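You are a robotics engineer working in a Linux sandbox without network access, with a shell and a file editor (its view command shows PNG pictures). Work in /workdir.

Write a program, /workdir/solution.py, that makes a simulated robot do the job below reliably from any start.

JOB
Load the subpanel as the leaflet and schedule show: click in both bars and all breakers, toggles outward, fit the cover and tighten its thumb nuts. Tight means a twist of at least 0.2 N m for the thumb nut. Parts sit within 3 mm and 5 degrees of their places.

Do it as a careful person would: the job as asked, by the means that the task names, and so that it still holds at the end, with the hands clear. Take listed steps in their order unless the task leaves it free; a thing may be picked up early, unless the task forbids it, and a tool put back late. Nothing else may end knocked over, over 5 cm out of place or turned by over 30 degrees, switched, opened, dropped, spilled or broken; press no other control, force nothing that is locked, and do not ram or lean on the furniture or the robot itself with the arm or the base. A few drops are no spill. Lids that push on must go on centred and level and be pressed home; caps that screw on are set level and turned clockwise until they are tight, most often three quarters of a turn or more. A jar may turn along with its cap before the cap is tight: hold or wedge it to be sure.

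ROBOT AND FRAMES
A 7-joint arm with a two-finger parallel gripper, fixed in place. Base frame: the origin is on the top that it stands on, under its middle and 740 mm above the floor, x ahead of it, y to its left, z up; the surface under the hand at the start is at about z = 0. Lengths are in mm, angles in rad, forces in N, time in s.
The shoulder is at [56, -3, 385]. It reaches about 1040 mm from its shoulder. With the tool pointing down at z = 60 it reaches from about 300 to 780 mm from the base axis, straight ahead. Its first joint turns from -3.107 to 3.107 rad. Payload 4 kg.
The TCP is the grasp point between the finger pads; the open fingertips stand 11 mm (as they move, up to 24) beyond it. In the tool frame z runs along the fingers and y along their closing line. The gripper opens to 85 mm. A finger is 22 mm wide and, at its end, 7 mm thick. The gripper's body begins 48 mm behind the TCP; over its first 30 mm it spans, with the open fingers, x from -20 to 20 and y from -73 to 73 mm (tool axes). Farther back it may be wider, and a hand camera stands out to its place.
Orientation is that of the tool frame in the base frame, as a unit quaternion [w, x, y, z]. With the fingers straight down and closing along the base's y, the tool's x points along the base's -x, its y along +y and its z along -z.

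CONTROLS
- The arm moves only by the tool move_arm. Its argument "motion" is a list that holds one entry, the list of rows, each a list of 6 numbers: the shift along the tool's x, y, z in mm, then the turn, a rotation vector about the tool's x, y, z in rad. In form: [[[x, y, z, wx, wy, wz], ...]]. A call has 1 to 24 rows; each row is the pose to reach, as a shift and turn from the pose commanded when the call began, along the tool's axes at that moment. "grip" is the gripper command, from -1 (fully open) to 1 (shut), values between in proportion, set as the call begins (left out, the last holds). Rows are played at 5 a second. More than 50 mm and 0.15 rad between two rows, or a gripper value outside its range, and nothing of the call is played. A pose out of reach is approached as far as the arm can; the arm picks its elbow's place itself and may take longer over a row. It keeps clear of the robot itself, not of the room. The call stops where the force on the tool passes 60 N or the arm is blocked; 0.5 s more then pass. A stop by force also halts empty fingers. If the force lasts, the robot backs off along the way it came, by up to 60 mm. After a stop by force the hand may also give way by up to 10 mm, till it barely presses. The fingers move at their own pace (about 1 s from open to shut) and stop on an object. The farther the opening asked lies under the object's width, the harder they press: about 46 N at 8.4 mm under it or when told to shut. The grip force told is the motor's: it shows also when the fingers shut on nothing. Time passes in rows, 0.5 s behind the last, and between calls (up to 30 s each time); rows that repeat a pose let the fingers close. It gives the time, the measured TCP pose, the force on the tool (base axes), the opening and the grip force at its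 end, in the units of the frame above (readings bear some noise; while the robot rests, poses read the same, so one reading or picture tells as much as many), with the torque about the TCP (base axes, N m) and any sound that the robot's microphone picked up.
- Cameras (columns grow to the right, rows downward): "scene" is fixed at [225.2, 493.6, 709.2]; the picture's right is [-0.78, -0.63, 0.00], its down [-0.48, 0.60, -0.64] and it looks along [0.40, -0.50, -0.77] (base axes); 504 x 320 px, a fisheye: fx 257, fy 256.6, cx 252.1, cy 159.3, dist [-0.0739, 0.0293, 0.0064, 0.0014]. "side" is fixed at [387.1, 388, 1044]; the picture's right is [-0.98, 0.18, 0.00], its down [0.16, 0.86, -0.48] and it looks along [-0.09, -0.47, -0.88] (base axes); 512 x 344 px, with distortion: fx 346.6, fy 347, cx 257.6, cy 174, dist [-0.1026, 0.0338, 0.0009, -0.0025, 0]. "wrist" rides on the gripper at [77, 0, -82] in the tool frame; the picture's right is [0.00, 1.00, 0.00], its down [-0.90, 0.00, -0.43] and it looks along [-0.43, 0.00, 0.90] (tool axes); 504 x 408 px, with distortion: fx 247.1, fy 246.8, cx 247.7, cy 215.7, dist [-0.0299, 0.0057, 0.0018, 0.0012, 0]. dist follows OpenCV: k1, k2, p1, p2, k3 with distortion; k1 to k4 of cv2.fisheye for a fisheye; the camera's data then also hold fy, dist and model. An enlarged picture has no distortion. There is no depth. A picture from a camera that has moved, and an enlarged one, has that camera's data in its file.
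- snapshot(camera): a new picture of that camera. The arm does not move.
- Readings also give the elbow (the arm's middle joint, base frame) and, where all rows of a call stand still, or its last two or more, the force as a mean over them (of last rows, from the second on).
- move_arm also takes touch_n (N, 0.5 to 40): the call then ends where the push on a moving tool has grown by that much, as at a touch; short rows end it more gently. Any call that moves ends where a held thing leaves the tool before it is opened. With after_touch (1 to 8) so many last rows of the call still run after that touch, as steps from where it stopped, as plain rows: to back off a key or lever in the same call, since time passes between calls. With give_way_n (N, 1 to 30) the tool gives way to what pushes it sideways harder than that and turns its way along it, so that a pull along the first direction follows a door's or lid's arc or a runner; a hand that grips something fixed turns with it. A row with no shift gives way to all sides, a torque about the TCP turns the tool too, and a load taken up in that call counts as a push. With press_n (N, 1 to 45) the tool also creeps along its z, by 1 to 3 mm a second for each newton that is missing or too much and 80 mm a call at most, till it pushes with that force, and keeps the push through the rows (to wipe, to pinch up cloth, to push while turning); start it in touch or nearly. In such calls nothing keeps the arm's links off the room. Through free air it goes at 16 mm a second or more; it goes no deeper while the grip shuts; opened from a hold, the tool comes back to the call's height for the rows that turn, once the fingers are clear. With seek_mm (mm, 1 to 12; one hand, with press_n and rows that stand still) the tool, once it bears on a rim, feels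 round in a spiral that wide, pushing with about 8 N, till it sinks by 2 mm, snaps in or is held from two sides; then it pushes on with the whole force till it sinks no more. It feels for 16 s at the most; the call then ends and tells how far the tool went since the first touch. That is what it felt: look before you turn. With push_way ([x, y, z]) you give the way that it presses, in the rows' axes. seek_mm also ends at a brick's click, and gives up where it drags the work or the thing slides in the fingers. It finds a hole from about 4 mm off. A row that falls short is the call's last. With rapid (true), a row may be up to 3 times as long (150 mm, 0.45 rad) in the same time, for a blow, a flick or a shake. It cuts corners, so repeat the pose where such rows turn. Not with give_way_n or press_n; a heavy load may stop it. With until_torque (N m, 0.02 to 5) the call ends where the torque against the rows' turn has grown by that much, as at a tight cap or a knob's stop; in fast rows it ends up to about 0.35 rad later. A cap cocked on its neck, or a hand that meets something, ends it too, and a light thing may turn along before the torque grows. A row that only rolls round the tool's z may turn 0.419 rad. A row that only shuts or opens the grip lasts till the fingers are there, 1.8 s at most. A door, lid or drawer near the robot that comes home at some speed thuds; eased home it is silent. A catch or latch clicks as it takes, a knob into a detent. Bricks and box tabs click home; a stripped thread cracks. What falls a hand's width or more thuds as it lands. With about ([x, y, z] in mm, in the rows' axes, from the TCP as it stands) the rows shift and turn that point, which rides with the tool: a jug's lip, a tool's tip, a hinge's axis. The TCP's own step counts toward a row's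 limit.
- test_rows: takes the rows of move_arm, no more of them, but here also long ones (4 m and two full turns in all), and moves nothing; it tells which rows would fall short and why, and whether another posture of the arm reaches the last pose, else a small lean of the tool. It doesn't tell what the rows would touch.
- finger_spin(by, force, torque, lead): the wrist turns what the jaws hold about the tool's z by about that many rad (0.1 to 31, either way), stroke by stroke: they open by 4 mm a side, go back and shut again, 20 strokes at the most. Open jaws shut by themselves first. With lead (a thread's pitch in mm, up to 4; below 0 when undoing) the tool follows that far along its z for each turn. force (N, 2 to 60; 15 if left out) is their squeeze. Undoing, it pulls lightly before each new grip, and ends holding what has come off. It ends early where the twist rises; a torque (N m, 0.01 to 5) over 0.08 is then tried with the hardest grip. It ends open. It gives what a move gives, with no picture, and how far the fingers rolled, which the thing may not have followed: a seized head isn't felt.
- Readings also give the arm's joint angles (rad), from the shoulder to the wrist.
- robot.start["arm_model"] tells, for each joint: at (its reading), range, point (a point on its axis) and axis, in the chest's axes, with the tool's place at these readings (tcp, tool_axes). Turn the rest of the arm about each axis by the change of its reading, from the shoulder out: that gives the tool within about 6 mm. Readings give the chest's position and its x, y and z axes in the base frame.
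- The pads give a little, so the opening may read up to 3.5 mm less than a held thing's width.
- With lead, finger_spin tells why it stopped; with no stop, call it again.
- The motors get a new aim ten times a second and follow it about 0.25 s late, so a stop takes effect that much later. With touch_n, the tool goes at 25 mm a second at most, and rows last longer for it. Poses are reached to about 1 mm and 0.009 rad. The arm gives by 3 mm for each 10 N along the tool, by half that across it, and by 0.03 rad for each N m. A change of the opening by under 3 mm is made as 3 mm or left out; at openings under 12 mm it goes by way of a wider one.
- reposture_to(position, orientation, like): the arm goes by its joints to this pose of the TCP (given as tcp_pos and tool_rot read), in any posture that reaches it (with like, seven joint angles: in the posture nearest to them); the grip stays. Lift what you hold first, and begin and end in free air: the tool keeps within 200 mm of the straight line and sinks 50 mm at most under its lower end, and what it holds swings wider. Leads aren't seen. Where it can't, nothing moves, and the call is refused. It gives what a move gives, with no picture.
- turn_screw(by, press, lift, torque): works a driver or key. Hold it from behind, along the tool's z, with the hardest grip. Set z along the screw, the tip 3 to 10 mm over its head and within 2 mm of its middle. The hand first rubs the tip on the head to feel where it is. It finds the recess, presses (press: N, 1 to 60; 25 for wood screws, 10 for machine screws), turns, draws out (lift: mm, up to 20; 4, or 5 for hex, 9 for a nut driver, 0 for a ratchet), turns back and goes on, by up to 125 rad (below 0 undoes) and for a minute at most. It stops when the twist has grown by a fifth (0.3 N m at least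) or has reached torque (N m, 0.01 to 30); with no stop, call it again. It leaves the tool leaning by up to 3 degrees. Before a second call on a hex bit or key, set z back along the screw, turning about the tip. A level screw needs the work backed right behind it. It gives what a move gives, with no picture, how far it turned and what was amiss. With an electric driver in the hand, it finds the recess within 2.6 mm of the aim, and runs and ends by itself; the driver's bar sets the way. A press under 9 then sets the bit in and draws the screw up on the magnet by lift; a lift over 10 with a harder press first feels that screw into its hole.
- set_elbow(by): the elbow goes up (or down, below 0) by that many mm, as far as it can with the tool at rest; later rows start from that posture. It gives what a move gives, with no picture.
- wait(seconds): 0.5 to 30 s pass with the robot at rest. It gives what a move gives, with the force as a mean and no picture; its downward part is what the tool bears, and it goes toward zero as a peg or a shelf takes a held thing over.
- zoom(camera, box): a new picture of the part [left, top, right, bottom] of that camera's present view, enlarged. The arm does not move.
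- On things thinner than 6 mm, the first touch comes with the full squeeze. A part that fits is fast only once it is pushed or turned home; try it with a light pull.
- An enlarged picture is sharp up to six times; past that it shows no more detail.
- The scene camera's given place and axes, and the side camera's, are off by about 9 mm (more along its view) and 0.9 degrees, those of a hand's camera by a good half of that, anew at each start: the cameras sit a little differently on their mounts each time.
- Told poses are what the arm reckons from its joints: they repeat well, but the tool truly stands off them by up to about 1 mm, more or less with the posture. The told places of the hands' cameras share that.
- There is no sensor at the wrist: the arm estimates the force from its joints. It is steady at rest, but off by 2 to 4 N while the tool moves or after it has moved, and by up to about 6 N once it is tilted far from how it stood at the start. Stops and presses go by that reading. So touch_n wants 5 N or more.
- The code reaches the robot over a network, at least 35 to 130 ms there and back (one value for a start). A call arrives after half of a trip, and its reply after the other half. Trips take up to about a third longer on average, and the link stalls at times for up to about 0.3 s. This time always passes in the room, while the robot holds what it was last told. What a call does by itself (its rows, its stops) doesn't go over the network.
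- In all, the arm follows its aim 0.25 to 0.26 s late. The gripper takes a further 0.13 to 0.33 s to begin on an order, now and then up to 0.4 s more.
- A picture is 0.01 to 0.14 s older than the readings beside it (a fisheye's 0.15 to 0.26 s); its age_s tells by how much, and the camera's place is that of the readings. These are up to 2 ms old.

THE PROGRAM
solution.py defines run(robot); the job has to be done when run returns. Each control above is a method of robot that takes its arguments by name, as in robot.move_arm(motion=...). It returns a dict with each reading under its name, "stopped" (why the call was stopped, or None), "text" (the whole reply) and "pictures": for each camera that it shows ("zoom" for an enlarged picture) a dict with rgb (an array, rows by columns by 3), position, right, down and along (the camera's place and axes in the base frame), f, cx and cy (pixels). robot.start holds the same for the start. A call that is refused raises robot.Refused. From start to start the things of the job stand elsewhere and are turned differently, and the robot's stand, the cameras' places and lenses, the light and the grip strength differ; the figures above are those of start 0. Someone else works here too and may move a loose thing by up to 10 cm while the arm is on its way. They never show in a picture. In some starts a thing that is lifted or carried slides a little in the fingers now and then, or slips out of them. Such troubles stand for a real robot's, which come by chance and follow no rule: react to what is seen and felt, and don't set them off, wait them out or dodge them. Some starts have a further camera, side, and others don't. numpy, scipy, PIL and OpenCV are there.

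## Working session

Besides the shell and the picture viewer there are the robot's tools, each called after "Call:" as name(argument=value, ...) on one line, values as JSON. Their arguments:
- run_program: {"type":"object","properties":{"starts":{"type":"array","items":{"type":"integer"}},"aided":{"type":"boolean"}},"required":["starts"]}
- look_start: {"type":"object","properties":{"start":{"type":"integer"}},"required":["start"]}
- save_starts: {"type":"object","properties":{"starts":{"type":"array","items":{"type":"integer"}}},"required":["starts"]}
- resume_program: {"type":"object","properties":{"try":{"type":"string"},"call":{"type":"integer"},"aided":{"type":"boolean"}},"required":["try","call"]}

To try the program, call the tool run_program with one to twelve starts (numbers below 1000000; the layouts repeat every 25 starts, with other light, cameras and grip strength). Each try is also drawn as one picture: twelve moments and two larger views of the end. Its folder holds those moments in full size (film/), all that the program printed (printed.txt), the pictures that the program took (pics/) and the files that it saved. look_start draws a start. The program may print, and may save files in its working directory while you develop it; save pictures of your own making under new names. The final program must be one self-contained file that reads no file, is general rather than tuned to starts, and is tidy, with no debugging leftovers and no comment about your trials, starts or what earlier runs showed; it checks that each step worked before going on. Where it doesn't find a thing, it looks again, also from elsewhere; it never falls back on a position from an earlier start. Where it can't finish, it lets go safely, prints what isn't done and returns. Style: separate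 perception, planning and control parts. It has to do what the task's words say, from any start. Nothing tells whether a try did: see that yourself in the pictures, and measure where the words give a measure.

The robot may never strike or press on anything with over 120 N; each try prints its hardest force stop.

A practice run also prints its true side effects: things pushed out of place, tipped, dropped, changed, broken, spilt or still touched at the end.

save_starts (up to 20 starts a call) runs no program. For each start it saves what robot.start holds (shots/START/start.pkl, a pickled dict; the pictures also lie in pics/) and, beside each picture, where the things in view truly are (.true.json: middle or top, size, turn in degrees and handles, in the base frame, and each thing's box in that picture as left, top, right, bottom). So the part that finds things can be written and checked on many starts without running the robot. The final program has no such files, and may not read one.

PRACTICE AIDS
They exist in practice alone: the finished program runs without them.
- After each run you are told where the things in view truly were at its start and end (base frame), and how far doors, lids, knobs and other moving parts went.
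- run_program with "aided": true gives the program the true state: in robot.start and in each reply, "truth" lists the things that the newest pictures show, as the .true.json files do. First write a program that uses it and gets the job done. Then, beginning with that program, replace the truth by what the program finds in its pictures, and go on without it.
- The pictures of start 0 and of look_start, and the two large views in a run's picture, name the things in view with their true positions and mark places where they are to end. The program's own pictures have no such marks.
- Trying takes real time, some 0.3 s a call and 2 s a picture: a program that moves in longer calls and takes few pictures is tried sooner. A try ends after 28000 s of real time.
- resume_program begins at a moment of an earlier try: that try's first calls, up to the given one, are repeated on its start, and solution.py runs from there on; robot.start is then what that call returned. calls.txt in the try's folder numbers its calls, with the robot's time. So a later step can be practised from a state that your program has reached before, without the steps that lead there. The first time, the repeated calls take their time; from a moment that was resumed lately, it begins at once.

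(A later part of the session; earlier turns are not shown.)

```bash
cd /workdir && grep -n "DROP\|rummage\|press_again\|SETBACK\|=====\|look_for\|60 N\|heard\|blocked" runs/048_start340/log.txt | grep -v "fit rummage" | sed 's/  */ /g' | cut -d: -f2- | cut -c1-170
```

```text
 138 0 fill ===== 1 ground bar right holder
 201 415 DROP 6
 205 420 SETBACK it slipped out of the fingers
 205 420 look_for_fallen 
 210 427 look_for_fallen -> 1 cpu=5.9
 210 427 rummage (array([ 277., -158., 0.]), 0.4)
 221 448 rummage -> ('<ground ba [ 272 -157 50] +z s=0.69 g=1.0 scr=5.0>', np.True_) cpu=28.5
 257 539 . 5 press_n=32 push_way= p [ 275.5 -157.1 68.9] F [-1.1 -1. 30.1] Tz 0.21 op 14.0 q [-0.8 0.8 -0.2 2.2 0.3 0.4 -0.4] el 675 heard: snap
 260 542 fill ===== 2 dryer breaker left column, place 1
 302 613 DROP 76
 306 618 SETBACK it slipped out of the fingers
 306 618 look_for_fallen 
 310 622 look_for_fallen -> 1 cpu=2.5
 310 622 rummage (array([424., -84., 0.]), 0.4)
 321 637 rummage -> ('<dryer bre [425 -84 50] +z s=0.53 g=0.9 mis=0.38/1.95>', np.True_) cpu=49.7
 321 637 press_again <dryer bre [425 -84 50] +z s=0.53 g=0.9 mis=0.38/1.95>
 329 678 . 5 press_n=32 push_way= p [424.5 -84.2 81.9] F [-4.6 1.7 30.8] Tz -0.23 op 42.1 q [-0.2 0.7 0.1 2.1 -0.2 0.3 -0.3] el 693 heard: snap
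 332 682 press_again -> True cpu=0.1
 332 682 fill ===== 3 15 A breaker left column, place 2
 350 711 . 5 p [397.4 -58.5 132.2] F [0.4 0.9 2.7] Tz 0.17 op 42.1 q [-0.1 0.6 0.1 2.2 -0.2 0.3 -0.4] el 737 stops so far: 1, the hardest at 60 N stopped in row 5: the fo
 351 712 . wait seconds=0.5 p [397.4 -58.5 132.2] F [0.3 0.7 0.5] Tz 0.1 op 42.1 q [-0.1 0.6 0.1 2.2 -0.2 0.3 -0.4] el 737 stops so far: 1, the hardest at 60 N
 351 712 DROP 10
 352 714 . 1 grip=-0.15 p [397.4 -58.5 132.1] F [0.6 0.6 0.2] Tz 0.13 op 49.1 q [-0.1 0.6 0.1 2.2 -0.2 0.3 -0.4] el 737 stops so far: 1, the hardest at 60 N
 353 715 . 5 p [397.7 -59. 192.3] F [-0.3 -0.7 0.8] Tz 0.03 op 49.1 q [-0. 0.4 0.2 2.2 -0.2 0.5 -0.4] el 768 stops so far: 1, the hardest at 60 N
 354 717 . 1 grip=1.0 p [396.7 -58.9 192. ] F [ 1. -0.4 1.7] Tz 0.19 op 0.0 q [-0. 0.4 0.2 2.2 -0.2 0.5 -0.4] el 768 stops so far: 1, the hardest at 60 N
 355 717 . 1 p [396.6 -58.9 192. ] F [ 1.3 -0.5 1.6] Tz 0.18 op 0.0 q [-0. 0.4 0.2 2.2 -0.2 0.5 -0.4] el 768 stops so far: 1, the hardest at 60 N
 355 717 SETBACK it slipped out of the fingers
 355 717 look_for_fallen 
 356 719 . 1 grip=0.53 p [396.6 -58.9 192. ] F [ 0.8 -0.7 1.8] Tz 0.19 op 19.9 q [-0. 0.4 0.2 2.2 -0.2 0.5 -0.4] el 768 stops so far: 1, the hardest at 60 N
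 357 720 . 5 p [421.6 -50.4 242.9] F [ 0. -0.4 1.3] Tz 0.16 op 19.9 q [-0. 0.4 0.1 2. 0. 0.8 -0.1] el 779 stops so far: 1, the hardest at 60 N
 358 722 . 1 grip=-1.0 p [421.6 -50.4 243. ] F [0.6 0.6 2.1] Tz 0.05 op 85.0 q [-0. 0.4 0.1 2. 0. 0.8 -0.1] el 779 stops so far: 1, the hardest at 60 N
 359 722 look_for_fallen -> 1 cpu=2.6
 359 722 rummage (array([397., -59., 0.]), 0.4)
 360 728 . 11 p [396.4 -9.7 309.6] F [ 1.4 0.8 -0.3] Tz -0.13 op 85.0 q [ 0.6 0.2 0.4 2. 0.2 1. -1.9] el 793 stops so far: 1, the hardest at 60 N
 362 729 . 5 p [491. -12.9 292.8] F [-0.5 0.3 2.2] Tz 0.15 op 85.0 q [ 0.3 0.6 0.3 1.4 0.1 1.4 -1.2] el 719 stops so far: 1, the hardest at 60 N
 364 732 . 7 p [354.5 73.3 275.5] F [ 1. -1. 0.8] Tz 0.07 op 85.0 q [ 1. 0.3 0.2 2.2 0.6 1. -1.7] el 783 stops so far: 1, the hardest at 60 N
 366 736 . 17 p [379.3 -96.3 310.4] F [-0.6 0.5 -0.3] Tz 0.15 op 85.0 q [ 0.2 0.3 0.7 2. -0.2 1.1 -2. ] el 791 stops so far: 1, the hardest at 60 N
 368 737 . 4 p [ 427.7 -134.5 300.9] F [0.7 0.3 0.9] Tz 0.21 op 85.0 q [-0. 0.5 0.6 1.6 -0.3 1.4 -1.5] el 748 stops so far: 1, the hardest at 60 N
 369 737 rummage -> ('<15 A brea [371 -32 33] -y s=0.64 g=1.0 mis=0.13/1.69>', np.True_) cpu=38.4
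 370 769 . 1 grip=-0.27 p [ 427.7 -134.2 301. ] F [1. 0.2 0.8] Tz 0.2 op 54.2 q [-0. 0.5 0.6 1.6 -0.3 1.4 -1.5] el 748 stops so far: 1, the hardest at 60 N
 371 772 . 15 p [356. -23.7 82.7] F [0.4 0.5 1.7] Tz 0.15 op 54.2 q [-0.2 0.7 -0. 2.2 -0.2 0.4 -0.2] el 695 stops so far: 1, the hardest at 60 N
 373 773 . 1 p [355.6 -24.6 82.9] F [1. 0.2 1.8] Tz 0.17 op 54.2 q [-0.2 0.7 -0. 2.2 -0.2 0.4 -0.2] el 695 stops so far: 1, the hardest at 60 N
 374 775 . 8 touch_n=12 p [350. -20.2 48.4] F [-0.2 -0.6 1.9] Tz 0.19 op 54.2 q [-0.2 0.8 -0.1 2.2 -0.2 0.2 -0.2] el 665 stops so far: 1, the hardest at 60 N
 375 776 . 1 p [349.8 -20.2 48.1] F [-0.3 -0.7 1.8] Tz 0.19 op 54.2 q [-0.2 0.8 -0.1 2.2 -0.2 0.2 -0.2] el 665 stops so far: 1, the hardest at 60 N
 376 778 . 1 grip=1.0 p [350. -19.5 48.3] F [-0.8 -0.2 1.9] Tz 0.13 op 42.1 q [-0.2 0.8 -0.1 2.2 -0.2 0.2 -0.2] el 665 stops so far: 1, the hardest at 60 N
 377 779 . 3 p [350.1 -19.7 68.2] F [-0.6 -0.9 -1.1] Tz 0.1 op 42.1 q [-0.2 0.8 -0. 2.2 -0.2 0.3 -0.2] el 683 stops so far: 1, the hardest at 60 N
 378 784 . 18 p [365. 35.4 112.7] F [ 0.1 -0.2 1.3] Tz 0.16 op 42.1 q [ 0. 0.7 -0.1 2.2 0. 0.4 -0. ] el 718 stops so far: 1, the hardest at 60 N
 379 788 . 18 p [304.3 269.4 53.5] F [ 2.1 0.2 -0.1] Tz -0.07 op 42.1 q [ 0.8 0.9 -0.2 2. 0.6 0.5 0.1] el 657 stops so far: 1, the hardest at 60 N
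 380 789 . 1 p [304.4 269.4 54. ] F [ 0.9 -0.1 0.5] Tz 0.04 op 42.1 q [ 0.8 0.9 -0.2 2. 0.5 0.5 0.1] el 657 stops so far: 1, the hardest at 60 N
 381 792 . 13 touch_n=8.0 p [304.3 270. 28. ] F [ 1. -0.4 3. ] Tz 0.01 op 42.1 q [ 0.8 0.9 -0.1 2. 0.6 0.4 0.1] el 637 stops so far: 1, the hardest at 60 N stopped in row
 382 793 . 1 grip=-0.27 p [304.3 269.9 28. ] F [ 1.5 -0.6 2.5] Tz 0.0 op 53.8 q [ 0.8 0.9 -0.1 2. 0.6 0.4 0.1] el 637 stops so far: 1, the hardest at 60 N
 383 794 . 3 p [304.8 275.3 62.3] F [ 0.7 0.1 -0.9] Tz 0.07 op 53.8 q [ 0.8 0.9 -0.2 2. 0.5 0.5 0.1] el 662 stops so far: 1, the hardest at 60 N
 384 797 . 10 p [495.3 226. 193.9] F [-0.8 0.6 0.1] Tz 0.19 op 53.8 q [ 0.4 0.5 -0.1 2. 0.2 0.3 -0.1] el 745 stops so far: 1, the hardest at 60 N
 387 802 . 5 p [534.3 252.8 102.3] F [-0.4 0.7 0.5] Tz 0.04 op 53.8 q [ 0.4 0.9 -0.2 1.5 0.3 0.7 0.1] el 642 stops so far: 1, the hardest at 60 N
 389 803 . 1 p [533.8 251.6 101.7] F [-0.4 0.5 -0.2] Tz 0.13 op 53.8 q [ 0.4 0.9 -0.2 1.5 0.3 0.7 0.1] el 642 stops so far: 1, the hardest at 60 N
 390 805 . 7 touch_n=12 p [534.4 251.7 66.6] F [-0.6 -1.7 0.2] Tz 0.07 op 53.8 q [ 0.4 1. -0.2 1.5 0.3 0.7 0.1] el 621 stops so far: 1, the hardest at 60 N
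 391 806 . 1 p [534.5 251.8 67.1] F [-0.6 -1.5 0.1] Tz 0.08 op 53.8 q [ 0.4 1. -0.2 1.5 0.3 0.7 0.1] el 621 stops so far: 1, the hardest at 60 N
 392 808 . 1 grip=1.0 p [534.5 251.8 67.2] F [ 0.7 -1. 0.9] Tz -0.03 op 42.1 q [ 0.4 1. -0.2 1.5 0.3 0.7 0.1] el 621 stops so far: 1, the hardest at 60 N
 393 809 . 3 p [534.1 252.8 87.7] F [ 0.2 0.1 -0.6] Tz 0.02 op 42.1 q [ 0.4 0.9 -0.2 1.5 0.3 0.7 0.1] el 634 stops so far: 1, the hardest at 60 N
 394 812 . 12 p [439.1 7.1 164.3] F [ 0.7 0.1 -0.3] Tz 0.06 op 42.1 q [-0.4 0.6 -0.5 2. 0.5 0.6 1.3] el 728 stops so far: 1, the hardest at 60 N
 395 814 . set_elbow by=300 p [438.7 7.2 164.7] F [ 0.9 -0.3 -0.8] Tz -0.01 op 42.1 q [-0.1 0.6 -0.1 2.1 0.1 0.5 1.7] el 743 OOR row 1 stops so far: 1, the hardest at 60 
 396 817 . 12 p [396.3 -57.4 157.7] F [0.7 0.6 0.2] Tz 0.07 op 42.1 q [-0.4 0.5 -0.3 2.2 0.3 0.5 2.2] el 747 stops so far: 1, the hardest at 60 N
 398 819 . 1 p [393.4 -56.5 158.4] F [ 1.1 -0.9 0.1] Tz 0.09 op 42.1 q [-0.4 0.5 -0.3 2.2 0.3 0.5 2.2] el 748 stops so far: 1, the hardest at 60 N
 399 822 . 14 touch_n=10 p [393.5 -56.4 91.6] F [-0.4 0.1 1.2] Tz 0.21 op 42.1 q [-0.3 0.7 -0.2 2.2 0.4 0.2 2.1] el 706 stops so far: 1, the hardest at 60 N
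 400 823 . 1 p [396.3 -58.5 89.2] F [-0.5 0.4 -0.3] Tz 0.25 op 42.1 q [-0.3 0.7 -0.2 2.2 0.4 0.2 2.1] el 703 stops so far: 1, the hardest at 60 N
 401 824 . 1 p [396.5 -58.7 90. ] F [-0.2 0.6 -0.5] Tz 0.19 op 42.1 q [-0.3 0.7 -0.2 2.2 0.4 0.2 2.1] el 704 stops so far: 1, the hardest at 60 N
 402 824 . 1 p [395.6 -58.1 89.4] F [-1.1 -0.4 -1.2] Tz 0.04 op 42.1 q [-0.3 0.7 -0.1 2.2 0.4 0.2 2.1] el 704 stops so far: 1, the hardest at 60 N
 403 825 . 1 p [396.6 -58.7 90.6] F [-0.1 -0.6 -1.9] Tz 0.14 op 42.1 q [-0.3 0.7 -0.2 2.2 0.4 0.2 2.1] el 704 stops so far: 1, the hardest at 60 N
 404 827 . 4 touch_n=8.0 p [396.1 -58.6 82.5] F [0.7 0.7 0.8] Tz 0.11 op 42.1 q [-0.3 0.7 -0.1 2.2 0.4 0.2 2.1] el 698 stops so far: 1, the hardest at 60 N stopped in row
 405 828 . 5 press_n=32 push_way= p [396.3 -58.7 81.4] F [-3.7 0.8 31.7] Tz 0.01 op 42.1 q [-0.3 0.7 -0.1 2.2 0.4 0.2 2.1] el 697 heard: snap stops so far: 1, the hardest
 406 829 . 1 p [396.3 -58.7 81.4] F [ 3.1 -1.2 1. ] Tz 0.03 op 42.1 q [-0.3 0.7 -0.1 2.2 0.4 0.2 2.1] el 697 stops so far: 1, the hardest at 60 N
 407 830 . 1 grip=-0.15 p [395.2 -58.4 80.9] F [ 1.5 -0.4 0.9] Tz 0.04 op 49.1 q [-0.3 0.7 -0.1 2.2 0.5 0.2 2.1] el 697 stops so far: 1, the hardest at 60 N
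 408 831 . 3 p [395.7 -58.5 115.9] F [-0.2 0.5 1.8] Tz -0.05 op 49.1 q [-0.3 0.6 -0.2 2.2 0.4 0.3 2.2] el 722 stops so far: 1, the hardest at 60 N
 408 831 fill ===== 4 ground fault breaker left column, place 3
 409 834 . 12 p [504.1 16.8 172. ] F [-0.3 0.7 -0.2] Tz 0.13 op 49.1 q [-0.4 0.6 -0.3 1.9 -0.2 0.5 1.6] el 722 stops so far: 1, the hardest at 60 N
 412 840 . 1 grip=-0.27 p [503.8 17.1 171.7] F [-0.8 1. 0.3] Tz 0.1 op 53.8 q [-0.4 0.6 -0.3 1.9 -0.2 0.5 1.6] el 722 stops so far: 1, the hardest at 60 N
 413 843 . 14 p [541.6 25.3 91.9] F [-0.6 -0.8 1.3] Tz 0.17 op 53.8 q [-0.1 1. 0.1 1.4 -0.5 1.1 0.3] el 614 stops so far: 1, the hardest at 60 N
 414 846 . 13 p [557.3 29.8 58.4] F [-0.2 -0.6 1.3] Tz 0.22 op 53.8 q [ 0. 1.2 0.3 1.2 -0.6 1.3 -0.3] el 540 stops so far: 1, the hardest at 60 N
 416 847 . 1 p [557.4 30. 58.6] F [-0.7 0.1 0.6] Tz 0.14 op 53.8 q [ 0. 1.2 0.3 1.2 -0.6 1.3 -0.3] el 540 stops so far: 1, the hardest at 60 N
 417 849 . 7 touch_n=12 p [544. 42.5 28.7] F [-1.2 0. 0.3] Tz 0.11 op 53.8 q [ 0. 1.2 0.3 1.2 -0.6 1.3 -0.3] el 527 stops so far: 1, the hardest at 60 N
 418 850 . 1 p [544.3 42.1 29.2] F [-1. -0.1 0.3] Tz 0.11 op 53.8 q [ 0. 1.2 0.3 1.2 -0.6 1.3 -0.3] el 527 stops so far: 1, the hardest at 60 N
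 419 851 . 1 p [545.2 41.9 28.1] F [ 0.9 -0.2 -0.1] Tz 0.15 op 53.8 q [ 0. 1.2 0.3 1.2 -0.6 1.3 -0.3] el 525 stops so far: 1, the hardest at 60 N
 420 853 . 1 grip=1.0 p [545.3 41.8 28.2] F [ 0.9 -0.2 0.6] Tz 0.15 op 42.1 q [ 0. 1.2 0.3 1.2 -0.6 1.3 -0.3] el 525 stops so far: 1, the hardest at 60 N
 421 854 . 3 p [545.2 41.5 47.8] F [-1.4 0.4 -1.7] Tz 0.09 op 42.1 q [ 0. 1.2 0.3 1.2 -0.6 1.3 -0.3] el 540 stops so far: 1, the hardest at 60 N
 422 857 . 12 p [520.1 62.5 103.4] F [ 1.1 -0.3 1.2] Tz -0.22 op 42.1 q [ 0.6 1.2 0.7 1.2 -0.3 1.4 -1.1] el 536 stops so far: 1, the hardest at 60 N
 423 859 . set_elbow by=300 p [520.2 62.5 103.5] F [-0.4 0.2 0.1] Tz -0.02 op 42.1 q [ 0.4 1.1 0.2 1.2 0.1 1.4 -1.4] el 570 OOR row 1 stops so far: 1, the hardest at 60 N
 424 862 . 12 p [541.6 93.1 90.9] F [0.8 0.9 0.3] Tz 0.0 op 42.1 q [ 0.9 1.4 0.5 1.2 0.3 1.3 -2.3] el 469 stops so far: 1, the hardest at 60 N
 425 863 . set_elbow by=300 p [542. 93.4 91.3] F [1.1 0.5 0.8] Tz -0.13 op 42.1 q [ 0.8 1.3 0.3 1.2 0.5 1.4 -2.5] el 486 OOR row 1 stops so far: 1, the hardest at 60 N
 427 864 . 1 p [540.8 93.5 91.2] F [1.1 0.2 0. ] Tz 0.0 op 42.1 q [ 0.8 1.3 0.3 1.2 0.5 1.4 -2.5] el 483 stops so far: 1, the hardest at 60 N
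 428 867 . 12 touch_n=8.0 p [541.4 93.9 67.1] F [1.9 0.8 1.2] Tz -0.19 op 42.1 q [ 0.8 1.4 0.3 1.1 0.5 1.4 -2.5] el 464 stops so far: 1, the hardest at 60 N stopped in ro
 429 868 . 1 grip=-0.27 p [541.4 93.8 67. ] F [1.5 1.4 1.1] Tz -0.2 op 53.8 q [ 0.8 1.4 0.3 1.1 0.5 1.4 -2.5] el 464 stops so far: 1, the hardest at 60 N
 430 869 . 3 p [540.8 124.2 84. ] F [ 1.2 -0.3 1.8] Tz -0.15 op 53.8 q [ 0.8 1.4 0.3 1.1 0.5 1.5 -2.5] el 466 stops so far: 1, the hardest at 60 N
 431 875 . 22 p [530.5 95.3 107.7] F [0.5 0.4 1.4] Tz -0.09 op 53.8 q [ 0.3 1. -0.3 1.4 0.7 1.2 -0.7] el 610 stops so far: 1, the hardest at 60 N
 432 880 . 22 p [541.3 77.1 102.4] F [ 0.5 -1.2 0. ] Tz 0.14 op 53.8 q [-0.3 1. -0.8 1.7 0.9 0.9 0.7] el 614 stops so far: 1, the hardest at 60 N
 433 882 . set_elbow by=300 p [541.2 77. 102.8] F [1.2 0. 1.2] Tz 0.06 op 53.8 q [ 0.1 0.8 -0.1 1.7 0.1 0.6 1.3] el 670 OOR row 1 stops so far: 1, the hardest at 60 N
 435 883 . 1 p [541.3 77. 102.7] F [1.4 0.5 0.8] Tz 0.1 op 53.8 q [ 0.1 0.8 -0.1 1.7 0.1 0.6 1.3] el 670 stops so far: 1, the hardest at 60 N
 436 885 . 7 touch_n=12 p [541.8 77.7 67.9] F [-0.4 -0.4 0.9] Tz 0.1 op 53.8 q [ 0.1 0.9 -0.1 1.7 0.1 0.5 1.3] el 647 stops so far: 1, the hardest at 60 N
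 437 886 . 1 p [541.8 77.7 68.1] F [0.3 0.4 0.4] Tz 0.06 op 53.8 q [ 0.1 0.9 -0.1 1.7 0.1 0.5 1.3] el 647 stops so far: 1, the hardest at 60 N
 438 888 . 1 grip=1.0 p [541.6 77.8 68. ] F [0.1 0.6 0.3] Tz 0.07 op 42.1 q [ 0.1 0.9 -0.1 1.7 0.1 0.5 1.3] el 647 stops so far: 1, the hardest at 60 N
 439 889 . 3 p [541.6 77.9 88. ] F [ 0.5 -0.3 -0.5] Tz 0.0 op 42.1 q [ 0.1 0.9 -0.1 1.7 0.1 0.6 1.3] el 660 stops so far: 1, the hardest at 60 N
 440 893 . 16 p [431.5 -15.8 172.8] F [-1. -0.3 -1.3] Tz -0.06 op 42.1 q [ 0.2 0.5 0.3 2.1 -0.3 0.6 0.3] el 749 stops so far: 1, the hardest at 60 N
 441 897 . 15 p [377.6 -41.2 157.4] F [ 0.6 -0.5 -0.6] Tz 0.13 op 42.1 q [ 0.2 0.5 0.4 2.3 -0.5 0.4 -0.1] el 751 stops so far: 1, the hardest at 60 N
 443 898 . 1 p [377.7 -39.9 158.3] F [ 1.1 -0.5 0.2] Tz 0.08 op 42.1 q [ 0.2 0.5 0.4 2.3 -0.5 0.5 -0.1] el 752 stops so far: 1, the hardest at 60 N
 444 899 . 1 p [377.5 -41.2 159. ] F [ 0.6 0.5 -1.6] Tz 0.09 op 42.1 q [ 0.2 0.5 0.4 2.3 -0.5 0.5 -0.1] el 752 stops so far: 1, the hardest at 60 N
 445 900 . 1 p [377.5 -40.2 158.3] F [ 1.1 0.6 -1.1] Tz 0.0 op 42.1 q [ 0.2 0.5 0.4 2.3 -0.5 0.4 -0.1] el 751 stops so far: 1, the hardest at 60 N
 446 901 . 3 p [376.7 -41. 122.3] F [1.1 0.6 0.2] Tz 0.11 op 42.1 q [ 0.1 0.6 0.3 2.3 -0.6 0.3 0. ] el 730 stops so far: 1, the hardest at 60 N
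 447 902 . 1 p [378.1 -40.4 122. ] F [-0.1 0.3 0.1] Tz 0.08 op 42.1 q [ 0.1 0.6 0.3 2.3 -0.6 0.3 0. ] el 730 stops so far: 1, the hardest at 60 N
 448 903 . 1 p [376.9 -39.7 123.3] F [-0.3 -0.3 -0.6] Tz -0.02 op 42.1 q [ 0.1 0.6 0.4 2.3 -0.6 0.3 -0. ] el 730 stops so far: 1, the hardest at 60 N
 449 904 . 1 p [377.8 -40.3 121.7] F [ 1.2 -0.1 0.3] Tz 0.14 op 42.1 q [ 0.1 0.6 0.3 2.3 -0.6 0.3 0. ] el 729 stops so far: 1, the hardest at 60 N
 449 904 DROP 40
 450 905 . 1 grip=-0.15 p [377.9 -40.3 121.8] F [1.5 0. 1. ] Tz 0.08 op 49.1 q [ 0.1 0.6 0.3 2.3 -0.6 0.3 0. ] el 730 stops so far: 1, the hardest at 60 N
 451 906 . 5 p [376.9 -40.9 182.4] F [-0.6 -0.1 1.6] Tz 0.06 op 49.1 q [ 0.3 0.4 0.5 2.2 -0.4 0.5 -0.1] el 763 stops so far: 1, the hardest at 60 N
 452 908 . 1 grip=1.0 p [377.1 -40.8 182.3] F [-0.8 0.1 1.1] Tz 0.06 op 0.0 q [ 0.3 0.4 0.5 2.2 -0.4 0.5 -0.1] el 762 stops so far: 1, the hardest at 60 N
 453 909 . 1 p [377.1 -40.8 182.3] F [-0.8 0.4 1.2] Tz 0.05 op 0.0 q [ 0.3 0.4 0.5 2.2 -0.4 0.5 -0.1] el 762 stops so far: 1, the hardest at 60 N
 453 909 SETBACK it slipped out of the fingers
 453 909 look_for_fallen 
 454 910 . 1 grip=0.53 p [377.1 -40.8 182.3] F [-0.7 0.2 1.2] Tz 0.05 op 19.9 q [ 0.3 0.4 0.5 2.2 -0.4 0.5 -0.1] el 762 stops so far: 1, the hardest at 60 N
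 455 912 . 5 p [401.9 -32.1 242.9] F [-0.2 0. 1.4] Tz -0.05 op 19.9 q [ 0.3 0.3 0.5 2.1 -0.1 0.8 0.1] el 780 stops so far: 1, the hardest at 60 N
 456 913 . 1 grip=-1.0 p [402.5 -32.2 242.7] F [0.6 0.1 0. ] Tz 0.0 op 84.6 q [ 0.3 0.3 0.5 2.1 -0.1 0.8 0.1] el 780 stops so far: 1, the hardest at 60 N
< truncated lines 120-350 >
...0 N
 719 1513 . 4 p [257.7 288.5 195.1] F [-0.1 -1.2 1. ] Tz 0.25 op 53.8 q [ 1.4 0.4 0.3 2.3 0.5 0.3 -1.4] el 774 stops so far: 1, the hardest at 60 N
 722 1518 . 6 p [313.6 294.6 103.5] F [0.7 0.2 1.1] Tz 0.24 op 53.8 q [ 0.6 0.8 -0.2 1.9 0.1 0.6 -0.9] el 690 stops so far: 1, the hardest at 60 N
 724 1519 . 1 p [313.2 295.1 102.3] F [ 0.1 -0.2 2.7] Tz 0.18 op 53.8 q [ 0.6 0.8 -0.2 1.9 0.1 0.6 -0.9] el 689 stops so far: 1, the hardest at 60 N
 725 1521 . 7 touch_n=12 p [308.1 294.9 68.2] F [-0.2 -0.1 0.8] Tz 0.11 op 53.8 q [ 0.7 0.8 -0.2 2. 0.1 0.4 -0.9] el 666 stops so far: 1, the hardest at 60 N
 726 1521 . 1 p [308.5 294.5 68.4] F [-0.3 0. 0.5] Tz 0.13 op 53.8 q [ 0.7 0.8 -0.2 2. 0.1 0.4 -0.9] el 667 stops so far: 1, the hardest at 60 N
 727 1523 . 1 grip=1.0 p [308.6 294.3 68.4] F [ 0. -1. 0.8] Tz 0.17 op 42.1 q [ 0.7 0.8 -0.2 2. 0.1 0.4 -0.9] el 667 stops so far: 1, the hardest at 60 N
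 728 1524 . 3 p [308.3 295.3 88.9] F [-0.2 -1.1 -0.8] Tz -0.12 op 42.1 q [ 0.6 0.8 -0.2 2. 0.1 0.5 -0.9] el 682 stops so far: 1, the hardest at 60 N
 729 1528 . 15 p [342.6 -7.7 159. ] F [-0.4 -0.4 -1.2] Tz -0.05 op 42.1 q [-0.2 0.5 -0.1 2.3 -0.1 0.5 -0.6] el 756 stops so far: 1, the hardest at 60 N
 731 1530 . 1 p [340.2 -5.3 159.9] F [-1.1 -0.2 -0.7] Tz 0.01 op 42.1 q [-0.2 0.5 -0.1 2.3 -0.1 0.5 -0.6] el 757 stops so far: 1, the hardest at 60 N
 732 1534 . 14 touch_n=10 p [339.6 -5.6 92.1] F [-0.3 -0.1 0.1] Tz 0.22 op 42.1 q [-0.2 0.7 -0.1 2.3 -0.1 0.3 -0.6] el 708 stops so far: 1, the hardest at 60 N
 733 1534 . 1 p [341.8 -7.8 90.8] F [-1.5 -0.4 0.6] Tz 0.08 op 42.1 q [-0.2 0.7 -0.1 2.3 -0.1 0.3 -0.6] el 707 stops so far: 1, the hardest at 60 N
 734 1535 . 1 p [341.3 -8.4 90.3] F [-1. 0.3 0.8] Tz 0.14 op 42.1 q [-0.2 0.7 -0.1 2.3 -0.1 0.3 -0.6] el 707 stops so far: 1, the hardest at 60 N
 735 1536 . 1 p [341.5 -7.3 90.6] F [ 0. -0.4 0.6] Tz 0.07 op 42.1 q [-0.2 0.7 -0.1 2.3 -0.1 0.3 -0.6] el 708 stops so far: 1, the hardest at 60 N
 736 1536 . 1 p [341.8 -7.6 90.3] F [ 0.2 -0.2 0.7] Tz 0.06 op 42.1 q [-0.2 0.7 -0.1 2.3 -0.1 0.3 -0.6] el 707 stops so far: 1, the hardest at 60 N
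 737 1538 . 4 touch_n=8.0 p [341.3 -7.9 84. ] F [-1.5 0.2 2.3] Tz -0.02 op 42.1 q [-0.2 0.7 -0.1 2.3 -0.1 0.2 -0.6] el 701 stops so far: 1, the hardest at 60 N stopped in
 738 1540 . 5 press_n=32 push_way= p [340.9 -7.8 82.6] F [-4.5 0.9 32. ] Tz 0.04 op 42.1 q [-0.2 0.7 -0.1 2.3 -0.1 0.2 -0.6] el 700 heard: snap stops so far: 1, the harde
 739 1540 . 1 p [340.9 -7.8 82.6] F [-0.3 0. 1.5] Tz 0.11 op 42.1 q [-0.2 0.7 -0.1 2.3 -0.1 0.2 -0.6] el 700 stops so far: 1, the hardest at 60 N
 740 1542 . 1 grip=-0.15 p [341.1 -7.6 81.6] F [-0.3 0. 1.4] Tz 0.16 op 49.1 q [-0.2 0.7 -0.1 2.3 -0.1 0.2 -0.6] el 699 stops so far: 1, the hardest at 60 N
 741 1543 . 3 p [345.5 -11.7 116.9] F [ 0.3 -3.2 2.1] Tz -0.07 op 49.1 q [-0.2 0.6 -0.1 2.3 -0.1 0.4 -0.6] el 727 stops so far: 1, the hardest at 60 N
 741 1543 press_again <15 A brea [359 -24 48] +z s=0.71 g=0.3 mis=0.08/1.74>
 742 1544 . 4 p [358.8 -24.4 116.2] F [ 0.4 -0.7 1.6] Tz 0.01 op 49.1 q [-0.1 0.6 0. 2.3 -0. 0.2 -0.6] el 734 stops so far: 1, the hardest at 60 N
 744 1545 . 1 p [358.9 -24.4 116.2] F [ 0.2 -0.3 2. ] Tz 0.18 op 49.1 q [-0.1 0.6 0. 2.3 -0. 0.2 -0.6] el 734 stops so far: 1, the hardest at 60 N
 745 1547 . 7 touch_n=12 p [358.5 -24.3 81.5] F [ 0.1 -1. 0.8] Tz 0.1 op 49.1 q [-0.1 0.7 0. 2.4 -0. 0.1 -0.6] el 705 stops so far: 1, the hardest at 60 N
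 746 1548 . 1 p [358.4 -24.3 81.3] F [ 0. -0.9 0.5] Tz 0.12 op 49.1 q [-0.1 0.7 0. 2.4 -0. 0.1 -0.6] el 704 stops so far: 1, the hardest at 60 N
 747 1550 . 1 grip=1.0 p [358.7 -24. 81.5] F [ 0.1 -1.2 0.6] Tz 0.08 op 42.1 q [-0.1 0.7 0. 2.4 -0. 0.1 -0.6] el 705 stops so far: 1, the hardest at 60 N
 748 1551 . 5 press_n=32 push_way= p [358.7 -24. 81.5] F [-3.8 -1.3 32.8] Tz 0.08 op 42.1 q [-0.1 0.7 0. 2.4 -0. 0.1 -0.6] el 704 stops so far: 1, the hardest at 60 N
 749 1553 . 5 press_n=45 push_way= p [358.7 -24. 81.4] F [-5.1 -1.4 43.5] Tz 0.05 op 42.1 q [-0.1 0.7 0. 2.4 -0. 0.1 -0.6] el 704 stops so far: 1, the hardest at 60 N
 750 1553 . 1 p [358.7 -24. 81.5] F [1. 0.1 5.9] Tz 0.01 op 42.1 q [-0.1 0.7 0. 2.4 -0. 0.1 -0.6] el 704 stops so far: 1, the hardest at 60 N
 751 1555 . 1 grip=-0.15 p [358.7 -24. 81.4] F [ 0. -1.4 0.6] Tz 0.08 op 49.1 q [-0.1 0.7 0. 2.4 -0. 0.1 -0.6] el 704 stops so far: 1, the hardest at 60 N
 752 1556 . 3 p [357.1 -24.7 114.8] F [ 0.4 -0.4 0.8] Tz -0.07 op 49.1 q [-0.1 0.6 0. 2.4 -0. 0.2 -0.6] el 733 stops so far: 1, the hardest at 60 N
 752 1556 press_again -> False cpu=0.1
 752 1556 press_again <20 A brea [378 -41 48] +z s=0.59 g=1.0 mis=0.65/0.66>
 753 1557 . 3 p [377.6 -41. 114.8] F [-0.7 -1.3 0.7] Tz 0.13 op 49.1 q [-0.1 0.6 0. 2.3 -0. 0.3 -0.6] el 729 stops so far: 1, the hardest at 60 N
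 755 1558 . 1 p [377.1 -41.8 115.9] F [ 0.2 -1.1 0.3] Tz 0.08 op 49.1 q [-0.1 0.6 0. 2.3 -0. 0.3 -0.6] el 730 stops so far: 1, the hardest at 60 N
 756 1560 . 7 touch_n=12 p [377.4 -42. 81.1] F [-0.7 -0.6 0.7] Tz 0.08 op 49.1 q [-0.1 0.7 0. 2.3 -0. 0.1 -0.6] el 702 stops so far: 1, the hardest at 60 N
 757 1561 . 1 p [377.6 -42. 81.4] F [-0.9 -0.5 0.5] Tz 0.09 op 49.1 q [-0.1 0.7 0. 2.3 -0. 0.1 -0.6] el 702 stops so far: 1, the hardest at 60 N
 758 1562 . 1 p [377.9 -41. 83.1] F [-1. -0.3 1. ] Tz 0.19 op 49.1 q [-0.1 0.7 0. 2.3 -0. 0.1 -0.6] el 704 stops so far: 1, the hardest at 60 N
 759 1562 . 1 p [377.5 -42.6 81.7] F [-0.2 -1. 0.7] Tz 0.02 op 49.1 q [-0.1 0.7 0. 2.3 -0. 0.1 -0.6] el 702 stops so far: 1, the hardest at 60 N
 760 1563 . 1 p [378.1 -41.4 82.9] F [ 0.4 -0.1 1.4] Tz 0.08 op 49.1 q [-0.1 0.7 0. 2.3 -0. 0.2 -0.6] el 703 stops so far: 1, the hardest at 60 N
 761 1565 . 1 grip=1.0 p [378. -41.5 82.8] F [ 0.9 -1.2 0.5] Tz 0.13 op 42.1 q [-0.1 0.7 0. 2.3 -0. 0.1 -0.6] el 704 stops so far: 1, the hardest at 60 N
 762 1567 . 5 press_n=32 push_way= p [378. -41.4 82.8] F [-3.7 -0.9 31.7] Tz 0.11 op 42.1 q [-0.1 0.7 0. 2.3 -0. 0.1 -0.6] el 703 stops so far: 1, the hardest at 60 N
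 763 1568 . 5 press_n=45 push_way= p [378. -41.4 82.8] F [-5.4 -0.9 44.8] Tz 0.1 op 42.1 q [-0.1 0.7 0. 2.3 -0. 0.1 -0.6] el 703 stops so far: 1, the hardest at 60 N
 764 1569 . 2 p [377.9 -41.4 82.8] F [ 1.2 -1.7 5.6] Tz 0.1 op 42.1 q [-0.1 0.7 0. 2.3 -0. 0.1 -0.6] el 704 stops so far: 1, the hardest at 60 N
 765 1571 . 1 grip=-0.15 p [377.9 -41.4 82.8] F [ 1. -1.1 0.3] Tz 0.12 op 49.1 q [-0.1 0.7 0. 2.3 -0. 0.1 -0.6] el 704 stops so far: 1, the hardest at 60 N
 766 1572 . 3 p [376.3 -41.2 115.8] F [-0.9 -0.7 0.5] Tz -0.07 op 49.1 q [-0.1 0.6 0. 2.3 -0. 0.2 -0.6] el 730 stops so far: 1, the hardest at 60 N
 766 1572 press_again -> False cpu=0.1
 766 1572 press_again <15 A brea [396 -58 48] +z s=0.67 g=0.3 mis=0.36/1.94>
 767 1573 . 3 p [395.4 -58.1 115.1] F [ 1.3 -0.4 0.4] Tz 0.19 op 49.1 q [-0.2 0.6 0. 2.2 -0. 0.3 -0.5] el 725 stops so far: 1, the hardest at 60 N
 769 1574 . 1 p [395.4 -58.1 115.2] F [ 1.3 -0.6 0.2] Tz 0.19 op 49.1 q [-0.2 0.6 0. 2.2 -0. 0.3 -0.5] el 725 stops so far: 1, the hardest at 60 N
 770 1576 . 7 touch_n=12 p [395.3 -58.1 81.2] F [ 0.9 -1.4 0.7] Tz 0.09 op 49.1 q [-0.2 0.7 0. 2.2 -0. 0.2 -0.5] el 699 stops so far: 1, the hardest at 60 N
 771 1577 . 1 p [396.2 -58.6 81. ] F [ 0.9 -0.9 1.2] Tz 0.21 op 49.1 q [-0.2 0.7 0. 2.2 -0. 0.2 -0.5] el 699 stops so far: 1, the hardest at 60 N
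 772 1577 . 1 p [395.7 -59.4 81.9] F [ 1. -0.3 0.1] Tz 0.03 op 49.1 q [-0.2 0.7 0. 2.2 -0. 0.2 -0.5] el 700 stops so far: 1, the hardest at 60 N
 773 1578 . 1 p [396.4 -58.5 81.9] F [ 0.3 -1.2 -0.2] Tz 0.05 op 49.1 q [-0.2 0.7 0. 2.2 -0. 0.2 -0.5] el 700 stops so far: 1, the hardest at 60 N
 774 1580 . 1 grip=1.0 p [396.4 -58.5 81.9] F [ 0.1 -1.5 0.1] Tz 0.02 op 42.1 q [-0.2 0.7 0. 2.2 -0. 0.2 -0.5] el 700 stops so far: 1, the hardest at 60 N
 775 1581 . 5 press_n=32 push_way= p [396.4 -58.4 81.9] F [-5. -0.9 30.3] Tz 0.02 op 42.1 q [-0.2 0.7 0. 2.2 -0. 0.2 -0.5] el 699 stops so far: 1, the hardest at 60 N
 776 1583 . 5 press_n=45 push_way= p [396.4 -58.4 81.9] F [-7.4 -0.4 45.3] Tz 0.03 op 42.1 q [-0.2 0.7 0. 2.2 -0. 0.2 -0.5] el 699 stops so far: 1, the hardest at 60 N
 777 1584 . 2 p [396.3 -58.4 81.9] F [1.1 0.1 4.7] Tz 0.0 op 42.1 q [-0.2 0.7 0. 2.2 -0. 0.2 -0.5] el 700 stops so far: 1, the hardest at 60 N
 778 1585 . 1 grip=-0.15 p [396.3 -58.4 81.9] F [ 0.1 -1.5 -0.1] Tz 0.02 op 49.1 q [-0.2 0.7 0. 2.2 -0. 0.2 -0.5] el 700 stops so far: 1, the hardest at 60 N
 779 1587 . 3 p [394.9 -58.8 115.2] F [ 0. -0.8 0.6] Tz 0.04 op 49.1 q [-0.2 0.6 0. 2.2 -0. 0.3 -0.5] el 725 stops so far: 1, the hardest at 60 N
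 779 1587 press_again -> False cpu=0.1
 779 1587 press_again <neutral b [426 12 47] +z s=0.61 g=0.3 scr=1.0>
 780 1588 . 1 grip=0.51 p [394.8 -58.7 114.9] F [ 0. -0.7 0.8] Tz 0.02 op 21.1 q [-0.2 0.6 0. 2.2 -0. 0.3 -0.5] el 725 stops so far: 1, the hardest at 60 N
 781 1590 . 8 p [424.8 11.5 99.8] F [ 0.1 0. -0.5] Tz 0.13 op 21.1 q [ 0.1 0.7 0. 2.1 -0.1 0.3 -0.7] el 709 stops so far: 1, the hardest at 60 N
 783 1591 . 1 p [424.4 12.8 100. ] F [ 0.5 -1.4 0.5] Tz 0.17 op 21.1 q [ 0.1 0.7 0. 2.1 -0.1 0.3 -0.7] el 709 stops so far: 1, the hardest at 60 N
 784 1593 . 7 touch_n=12 p [424.6 12.1 65.4] F [-0.1 -0.5 1.5] Tz 0.1 op 21.1 q [ 0.1 0.8 0. 2.1 -0.1 0.2 -0.7] el 682 stops so far: 1, the hardest at 60 N
 785 1594 . 1 p [424.6 12.1 66.6] F [-0.3 -0.2 2.2] Tz 0.09 op 21.1 q [ 0.1 0.8 0. 2.1 -0.1 0.2 -0.7] el 683 stops so far: 1, the hardest at 60 N
 786 1595 . 1 grip=1.0 p [424.9 12.5 66.6] F [1. 1.4 1.5] Tz -0.07 op 14.0 q [ 0.1 0.8 0. 2.1 -0.1 0.2 -0.7] el 683 stops so far: 1, the hardest at 60 N
 787 1597 . 5 press_n=32 push_way= p [424.9 12.5 66.5] F [-4.8 0.1 30.6] Tz -0.06 op 14.0 q [ 0.1 0.8 0. 2.1 -0.1 0.2 -0.7] el 683 stops so far: 1, the hardest at 60 N
 788 1598 . 5 press_n=45 push_way= p [424.9 12.5 66.5] F [-7.7 0.1 45.4] Tz -0.11 op 14.0 q [ 0.1 0.8 0. 2.1 -0.1 0.2 -0.7] el 683 stops so far: 1, the hardest at 60 N
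 789 1599 . 2 p [424.9 12.5 66.5] F [1.5 2.1 5.7] Tz -0.14 op 14.0 q [ 0. 0.8 0. 2.1 -0.1 0.2 -0.7] el 683 stops so far: 1, the hardest at 60 N
 790 1600 . 1 p [424.9 12.5 66.5] F [ 2.5 -0.3 1.3] Tz -0.12 op 14.0 q [ 0.1 0.8 0. 2.1 -0.1 0.2 -0.7] el 683 stops so far: 1, the hardest at 60 N
 791 1601 . 1 grip=0.51 p [423.9 12.8 66.4] F [-0.6 -1.2 1.7] Tz 0.08 op 21.1 q [ 0.1 0.8 0. 2.1 -0.1 0.2 -0.7] el 683 stops so far: 1, the hardest at 60 N
 792 1602 . 3 p [423.5 13. 101. ] F [ 1.2 -1.9 0.6] Tz 0.08 op 21.1 q [ 0.1 0.7 0. 2.1 -0.1 0.3 -0.7] el 710 stops so far: 1, the hardest at 60 N
 792 1602 press_again -> False cpu=0.1
 792 1602 press_again <dryer bre [425 -84 48] +z s=0.53 g=0.9 mis=0.38/1.95>
 793 1604 . 1 grip=-0.15 p [423.3 13. 100.9] F [ 1.4 -1.9 0.5] Tz 0.07 op 49.1 q [ 0.1 0.7 0. 2.1 -0.1 0.3 -0.7] el 710 stops so far: 1, the hardest at 60 N
 794 1606 . 9 p [424.3 -83.7 116.3] F [0.6 0. 0.2] Tz 0.04 op 49.1 q [-0.2 0.7 0. 2.1 -0.1 0.4 -0.5] el 718 stops so far: 1, the hardest at 60 N
 796 1607 . 1 p [424.1 -83.5 116.3] F [0.4 0.1 0.4] Tz 0.04 op 49.1 q [-0.2 0.7 0. 2.1 -0.1 0.4 -0.5] el 718 stops so far: 1, the hardest at 60 N
 797 1609 . 7 touch_n=12 p [423.3 -83.2 81.1] F [-0.3 -1.4 1. ] Tz 0.2 op 49.1 q [-0.2 0.7 0. 2.1 -0.1 0.3 -0.4] el 693 stops so far: 1, the hardest at 60 N
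 798 1610 . 1 p [423.3 -83.3 81.3] F [-0.3 -1.3 1. ] Tz 0.2 op 49.1 q [-0.2 0.7 0. 2.1 -0.1 0.3 -0.4] el 693 stops so far: 1, the hardest at 60 N
 799 1610 . 1 p [424.3 -84.9 82.7] F [ 0.3 -0.7 0.7] Tz 0.11 op 49.1 q [-0.2 0.7 0. 2.1 -0.1 0.3 -0.4] el 694 stops so far: 1, the hardest at 60 N
 800 1611 . 1 p [424.4 -83.4 81.4] F [ 2.8 -0.2 0.3] Tz 0.1 op 49.1 q [-0.2 0.7 0. 2.1 -0.1 0.3 -0.5] el 693 stops so far: 1, the hardest at 60 N
 801 1613 . 1 grip=1.0 p [424.1 -84. 81.4] F [0.8 0.1 0.1] Tz 0.44 op 42.1 q [-0.2 0.7 0. 2.1 -0.1 0.3 -0.5] el 693 stops so far: 1, the hardest at 60 N
 802 1614 . 5 press_n=32 push_way= p [424.1 -84. 81.4] F [-8. -0.3 32.8] Tz -0.23 op 42.1 q [-0.2 0.7 0. 2.1 -0.1 0.3 -0.5] el 693 stops so far: 1, the hardest at 60 N
 803 1616 . 5 press_n=45 push_way= p [424.1 -84. 81.3] F [-9.5 0.6 43.3] Tz 0.18 op 42.1 q [-0.2 0.7 0. 2.1 -0.1 0.3 -0.5] el 693 stops so far: 1, the hardest at 60 N
 804 1617 . 1 p [424. -83.9 81.3] F [-0.8 -2.8 7.4] Tz -0.31 op 42.1 q [-0.2 0.7 0. 2.1 -0.1 0.3 -0.5] el 693 stops so far: 1, the hardest at 60 N
 805 1617 . 1 p [424. -84. 81.3] F [4.1 1.2 2.7] Tz 0.09 op 42.1 q [-0.2 0.7 0. 2.1 -0.1 0.3 -0.5] el 693 stops so far: 1, the hardest at 60 N
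 806 1619 . 1 grip=-0.15 p [424. -84. 81.2] F [ 1.5 -1.7 1.6] Tz 0.1 op 49.1 q [-0.2 0.7 0. 2.1 -0.1 0.3 -0.5] el 693 stops so far: 1, the hardest at 60 N
 807 1621 . 3 p [421.9 -83.6 115.5] F [-0.7 0.2 1. ] Tz -0.05 op 49.1 q [-0.2 0.7 0. 2.1 -0.1 0.4 -0.5] el 718 stops so far: 1, the hardest at 60 N
 807 1621 press_again -> False cpu=0.1
 807 1621 press_again <ground ba [ 273 -155 47] +z s=0.71 g=0.4 scr=2.0>
 808 1622 . 1 grip=0.51 p [422. -83.6 115.4] F [-0.8 0.3 0.9] Tz -0.05 op 21.1 q [-0.2 0.7 0. 2.1 -0.1 0.4 -0.5] el 718 stops so far: 1, the hardest at 60 N
 809 1624 . 10 p [ 283.2 -166. 102.1] F [-0.5 -0.4 0.9] Tz 0.15 op 21.1 q [-0.7 0.7 -0. 2.2 -0. 0.5 -0.1] el 703 stops so far: 1, the hardest at 60 N
 811 1625 . 1 p [ 282.3 -164.5 102.1] F [ 0.3 -0.8 0.6] Tz 0.11 op 21.1 q [-0.7 0.7 -0. 2.2 -0. 0.5 -0.1] el 704 stops so far: 1, the hardest at 60 N
 812 1627 . 7 touch_n=12 p [ 274.9 -158.5 68.4] F [-0.6 -1.1 0.5] Tz 0.2 op 21.1 q [-0.7 0.8 -0. 2.2 -0. 0.4 -0.1] el 678 stops so far: 1, the hardest at 60 N
 813 1628 . 1 p [ 274.8 -158. 68.7] F [-0.5 -0.8 1. ] Tz 0.17 op 21.1 q [-0.7 0.8 -0. 2.2 -0. 0.4 -0.1] el 678 stops so far: 1, the hardest at 60 N
 814 1629 . 1 p [ 275.7 -158.2 69.5] F [-1.1 -0.3 0.5] Tz 0.2 op 21.1 q [-0.7 0.8 -0. 2.2 -0. 0.4 -0.1] el 680 stops so far: 1, the hardest at 60 N
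 815 1630 . 1 grip=1.0 p [ 275.9 -157.9 69.5] F [ 0.2 0.1 -0.3] Tz 0.16 op 14.0 q [-0.7 0.8 -0. 2.2 -0. 0.4 -0.1] el 680 stops so far: 1, the hardest at 60 N
 816 1632 . 5 press_n=32 push_way= p [ 275.9 -157.9 69.5] F [-2.3 1. 32.4] Tz 0.16 op 14.0 q [-0.7 0.8 -0. 2.2 -0. 0.4 -0.1] el 679 stops so far: 1, the hardest at 60 N
 817 1633 . 5 press_n=45 push_way= p [ 276. -158. 69.4] F [-2.4 0.8 45.1] Tz 0.16 op 14.0 q [-0.7 0.8 -0. 2.2 -0. 0.4 -0.1] el 679 stops so far: 1, the hardest at 60 N
 818 1634 . 1 p [ 276. -158. 69.4] F [-0.4 1.5 5.5] Tz 0.16 op 14.0 q [-0.7 0.8 -0. 2.2 -0. 0.4 -0.1] el 679 stops so far: 1, the hardest at 60 N
 819 1635 . 1 grip=0.51 p [ 276. -158. 69.3] F [-0.8 -1. -0.4] Tz 0.16 op 21.1 q [-0.7 0.8 -0. 2.2 -0. 0.4 -0.1] el 679 stops so far: 1, the hardest at 60 N
 820 1637 . 3 p [ 283.9 -164.7 101.2] F [-0.4 -1.3 -0.3] Tz 0.05 op 21.1 q [-0.7 0.7 -0. 2.2 -0. 0.5 -0.1] el 704 stops so far: 1, the hardest at 60 N
 820 1637 press_again -> False cpu=0.1
 820 1637 SETBACK dev stop
 821 1639 . 9 p [ 446.4 -283.7 399.5] F [ 0.7 -0.8 -0.3] Tz 0.05 op 21.1 q [-0.6 0.3 -0. 1.6 0. 1.1 0. ] el 790 stops so far: 1, the hardest at 60 N
```

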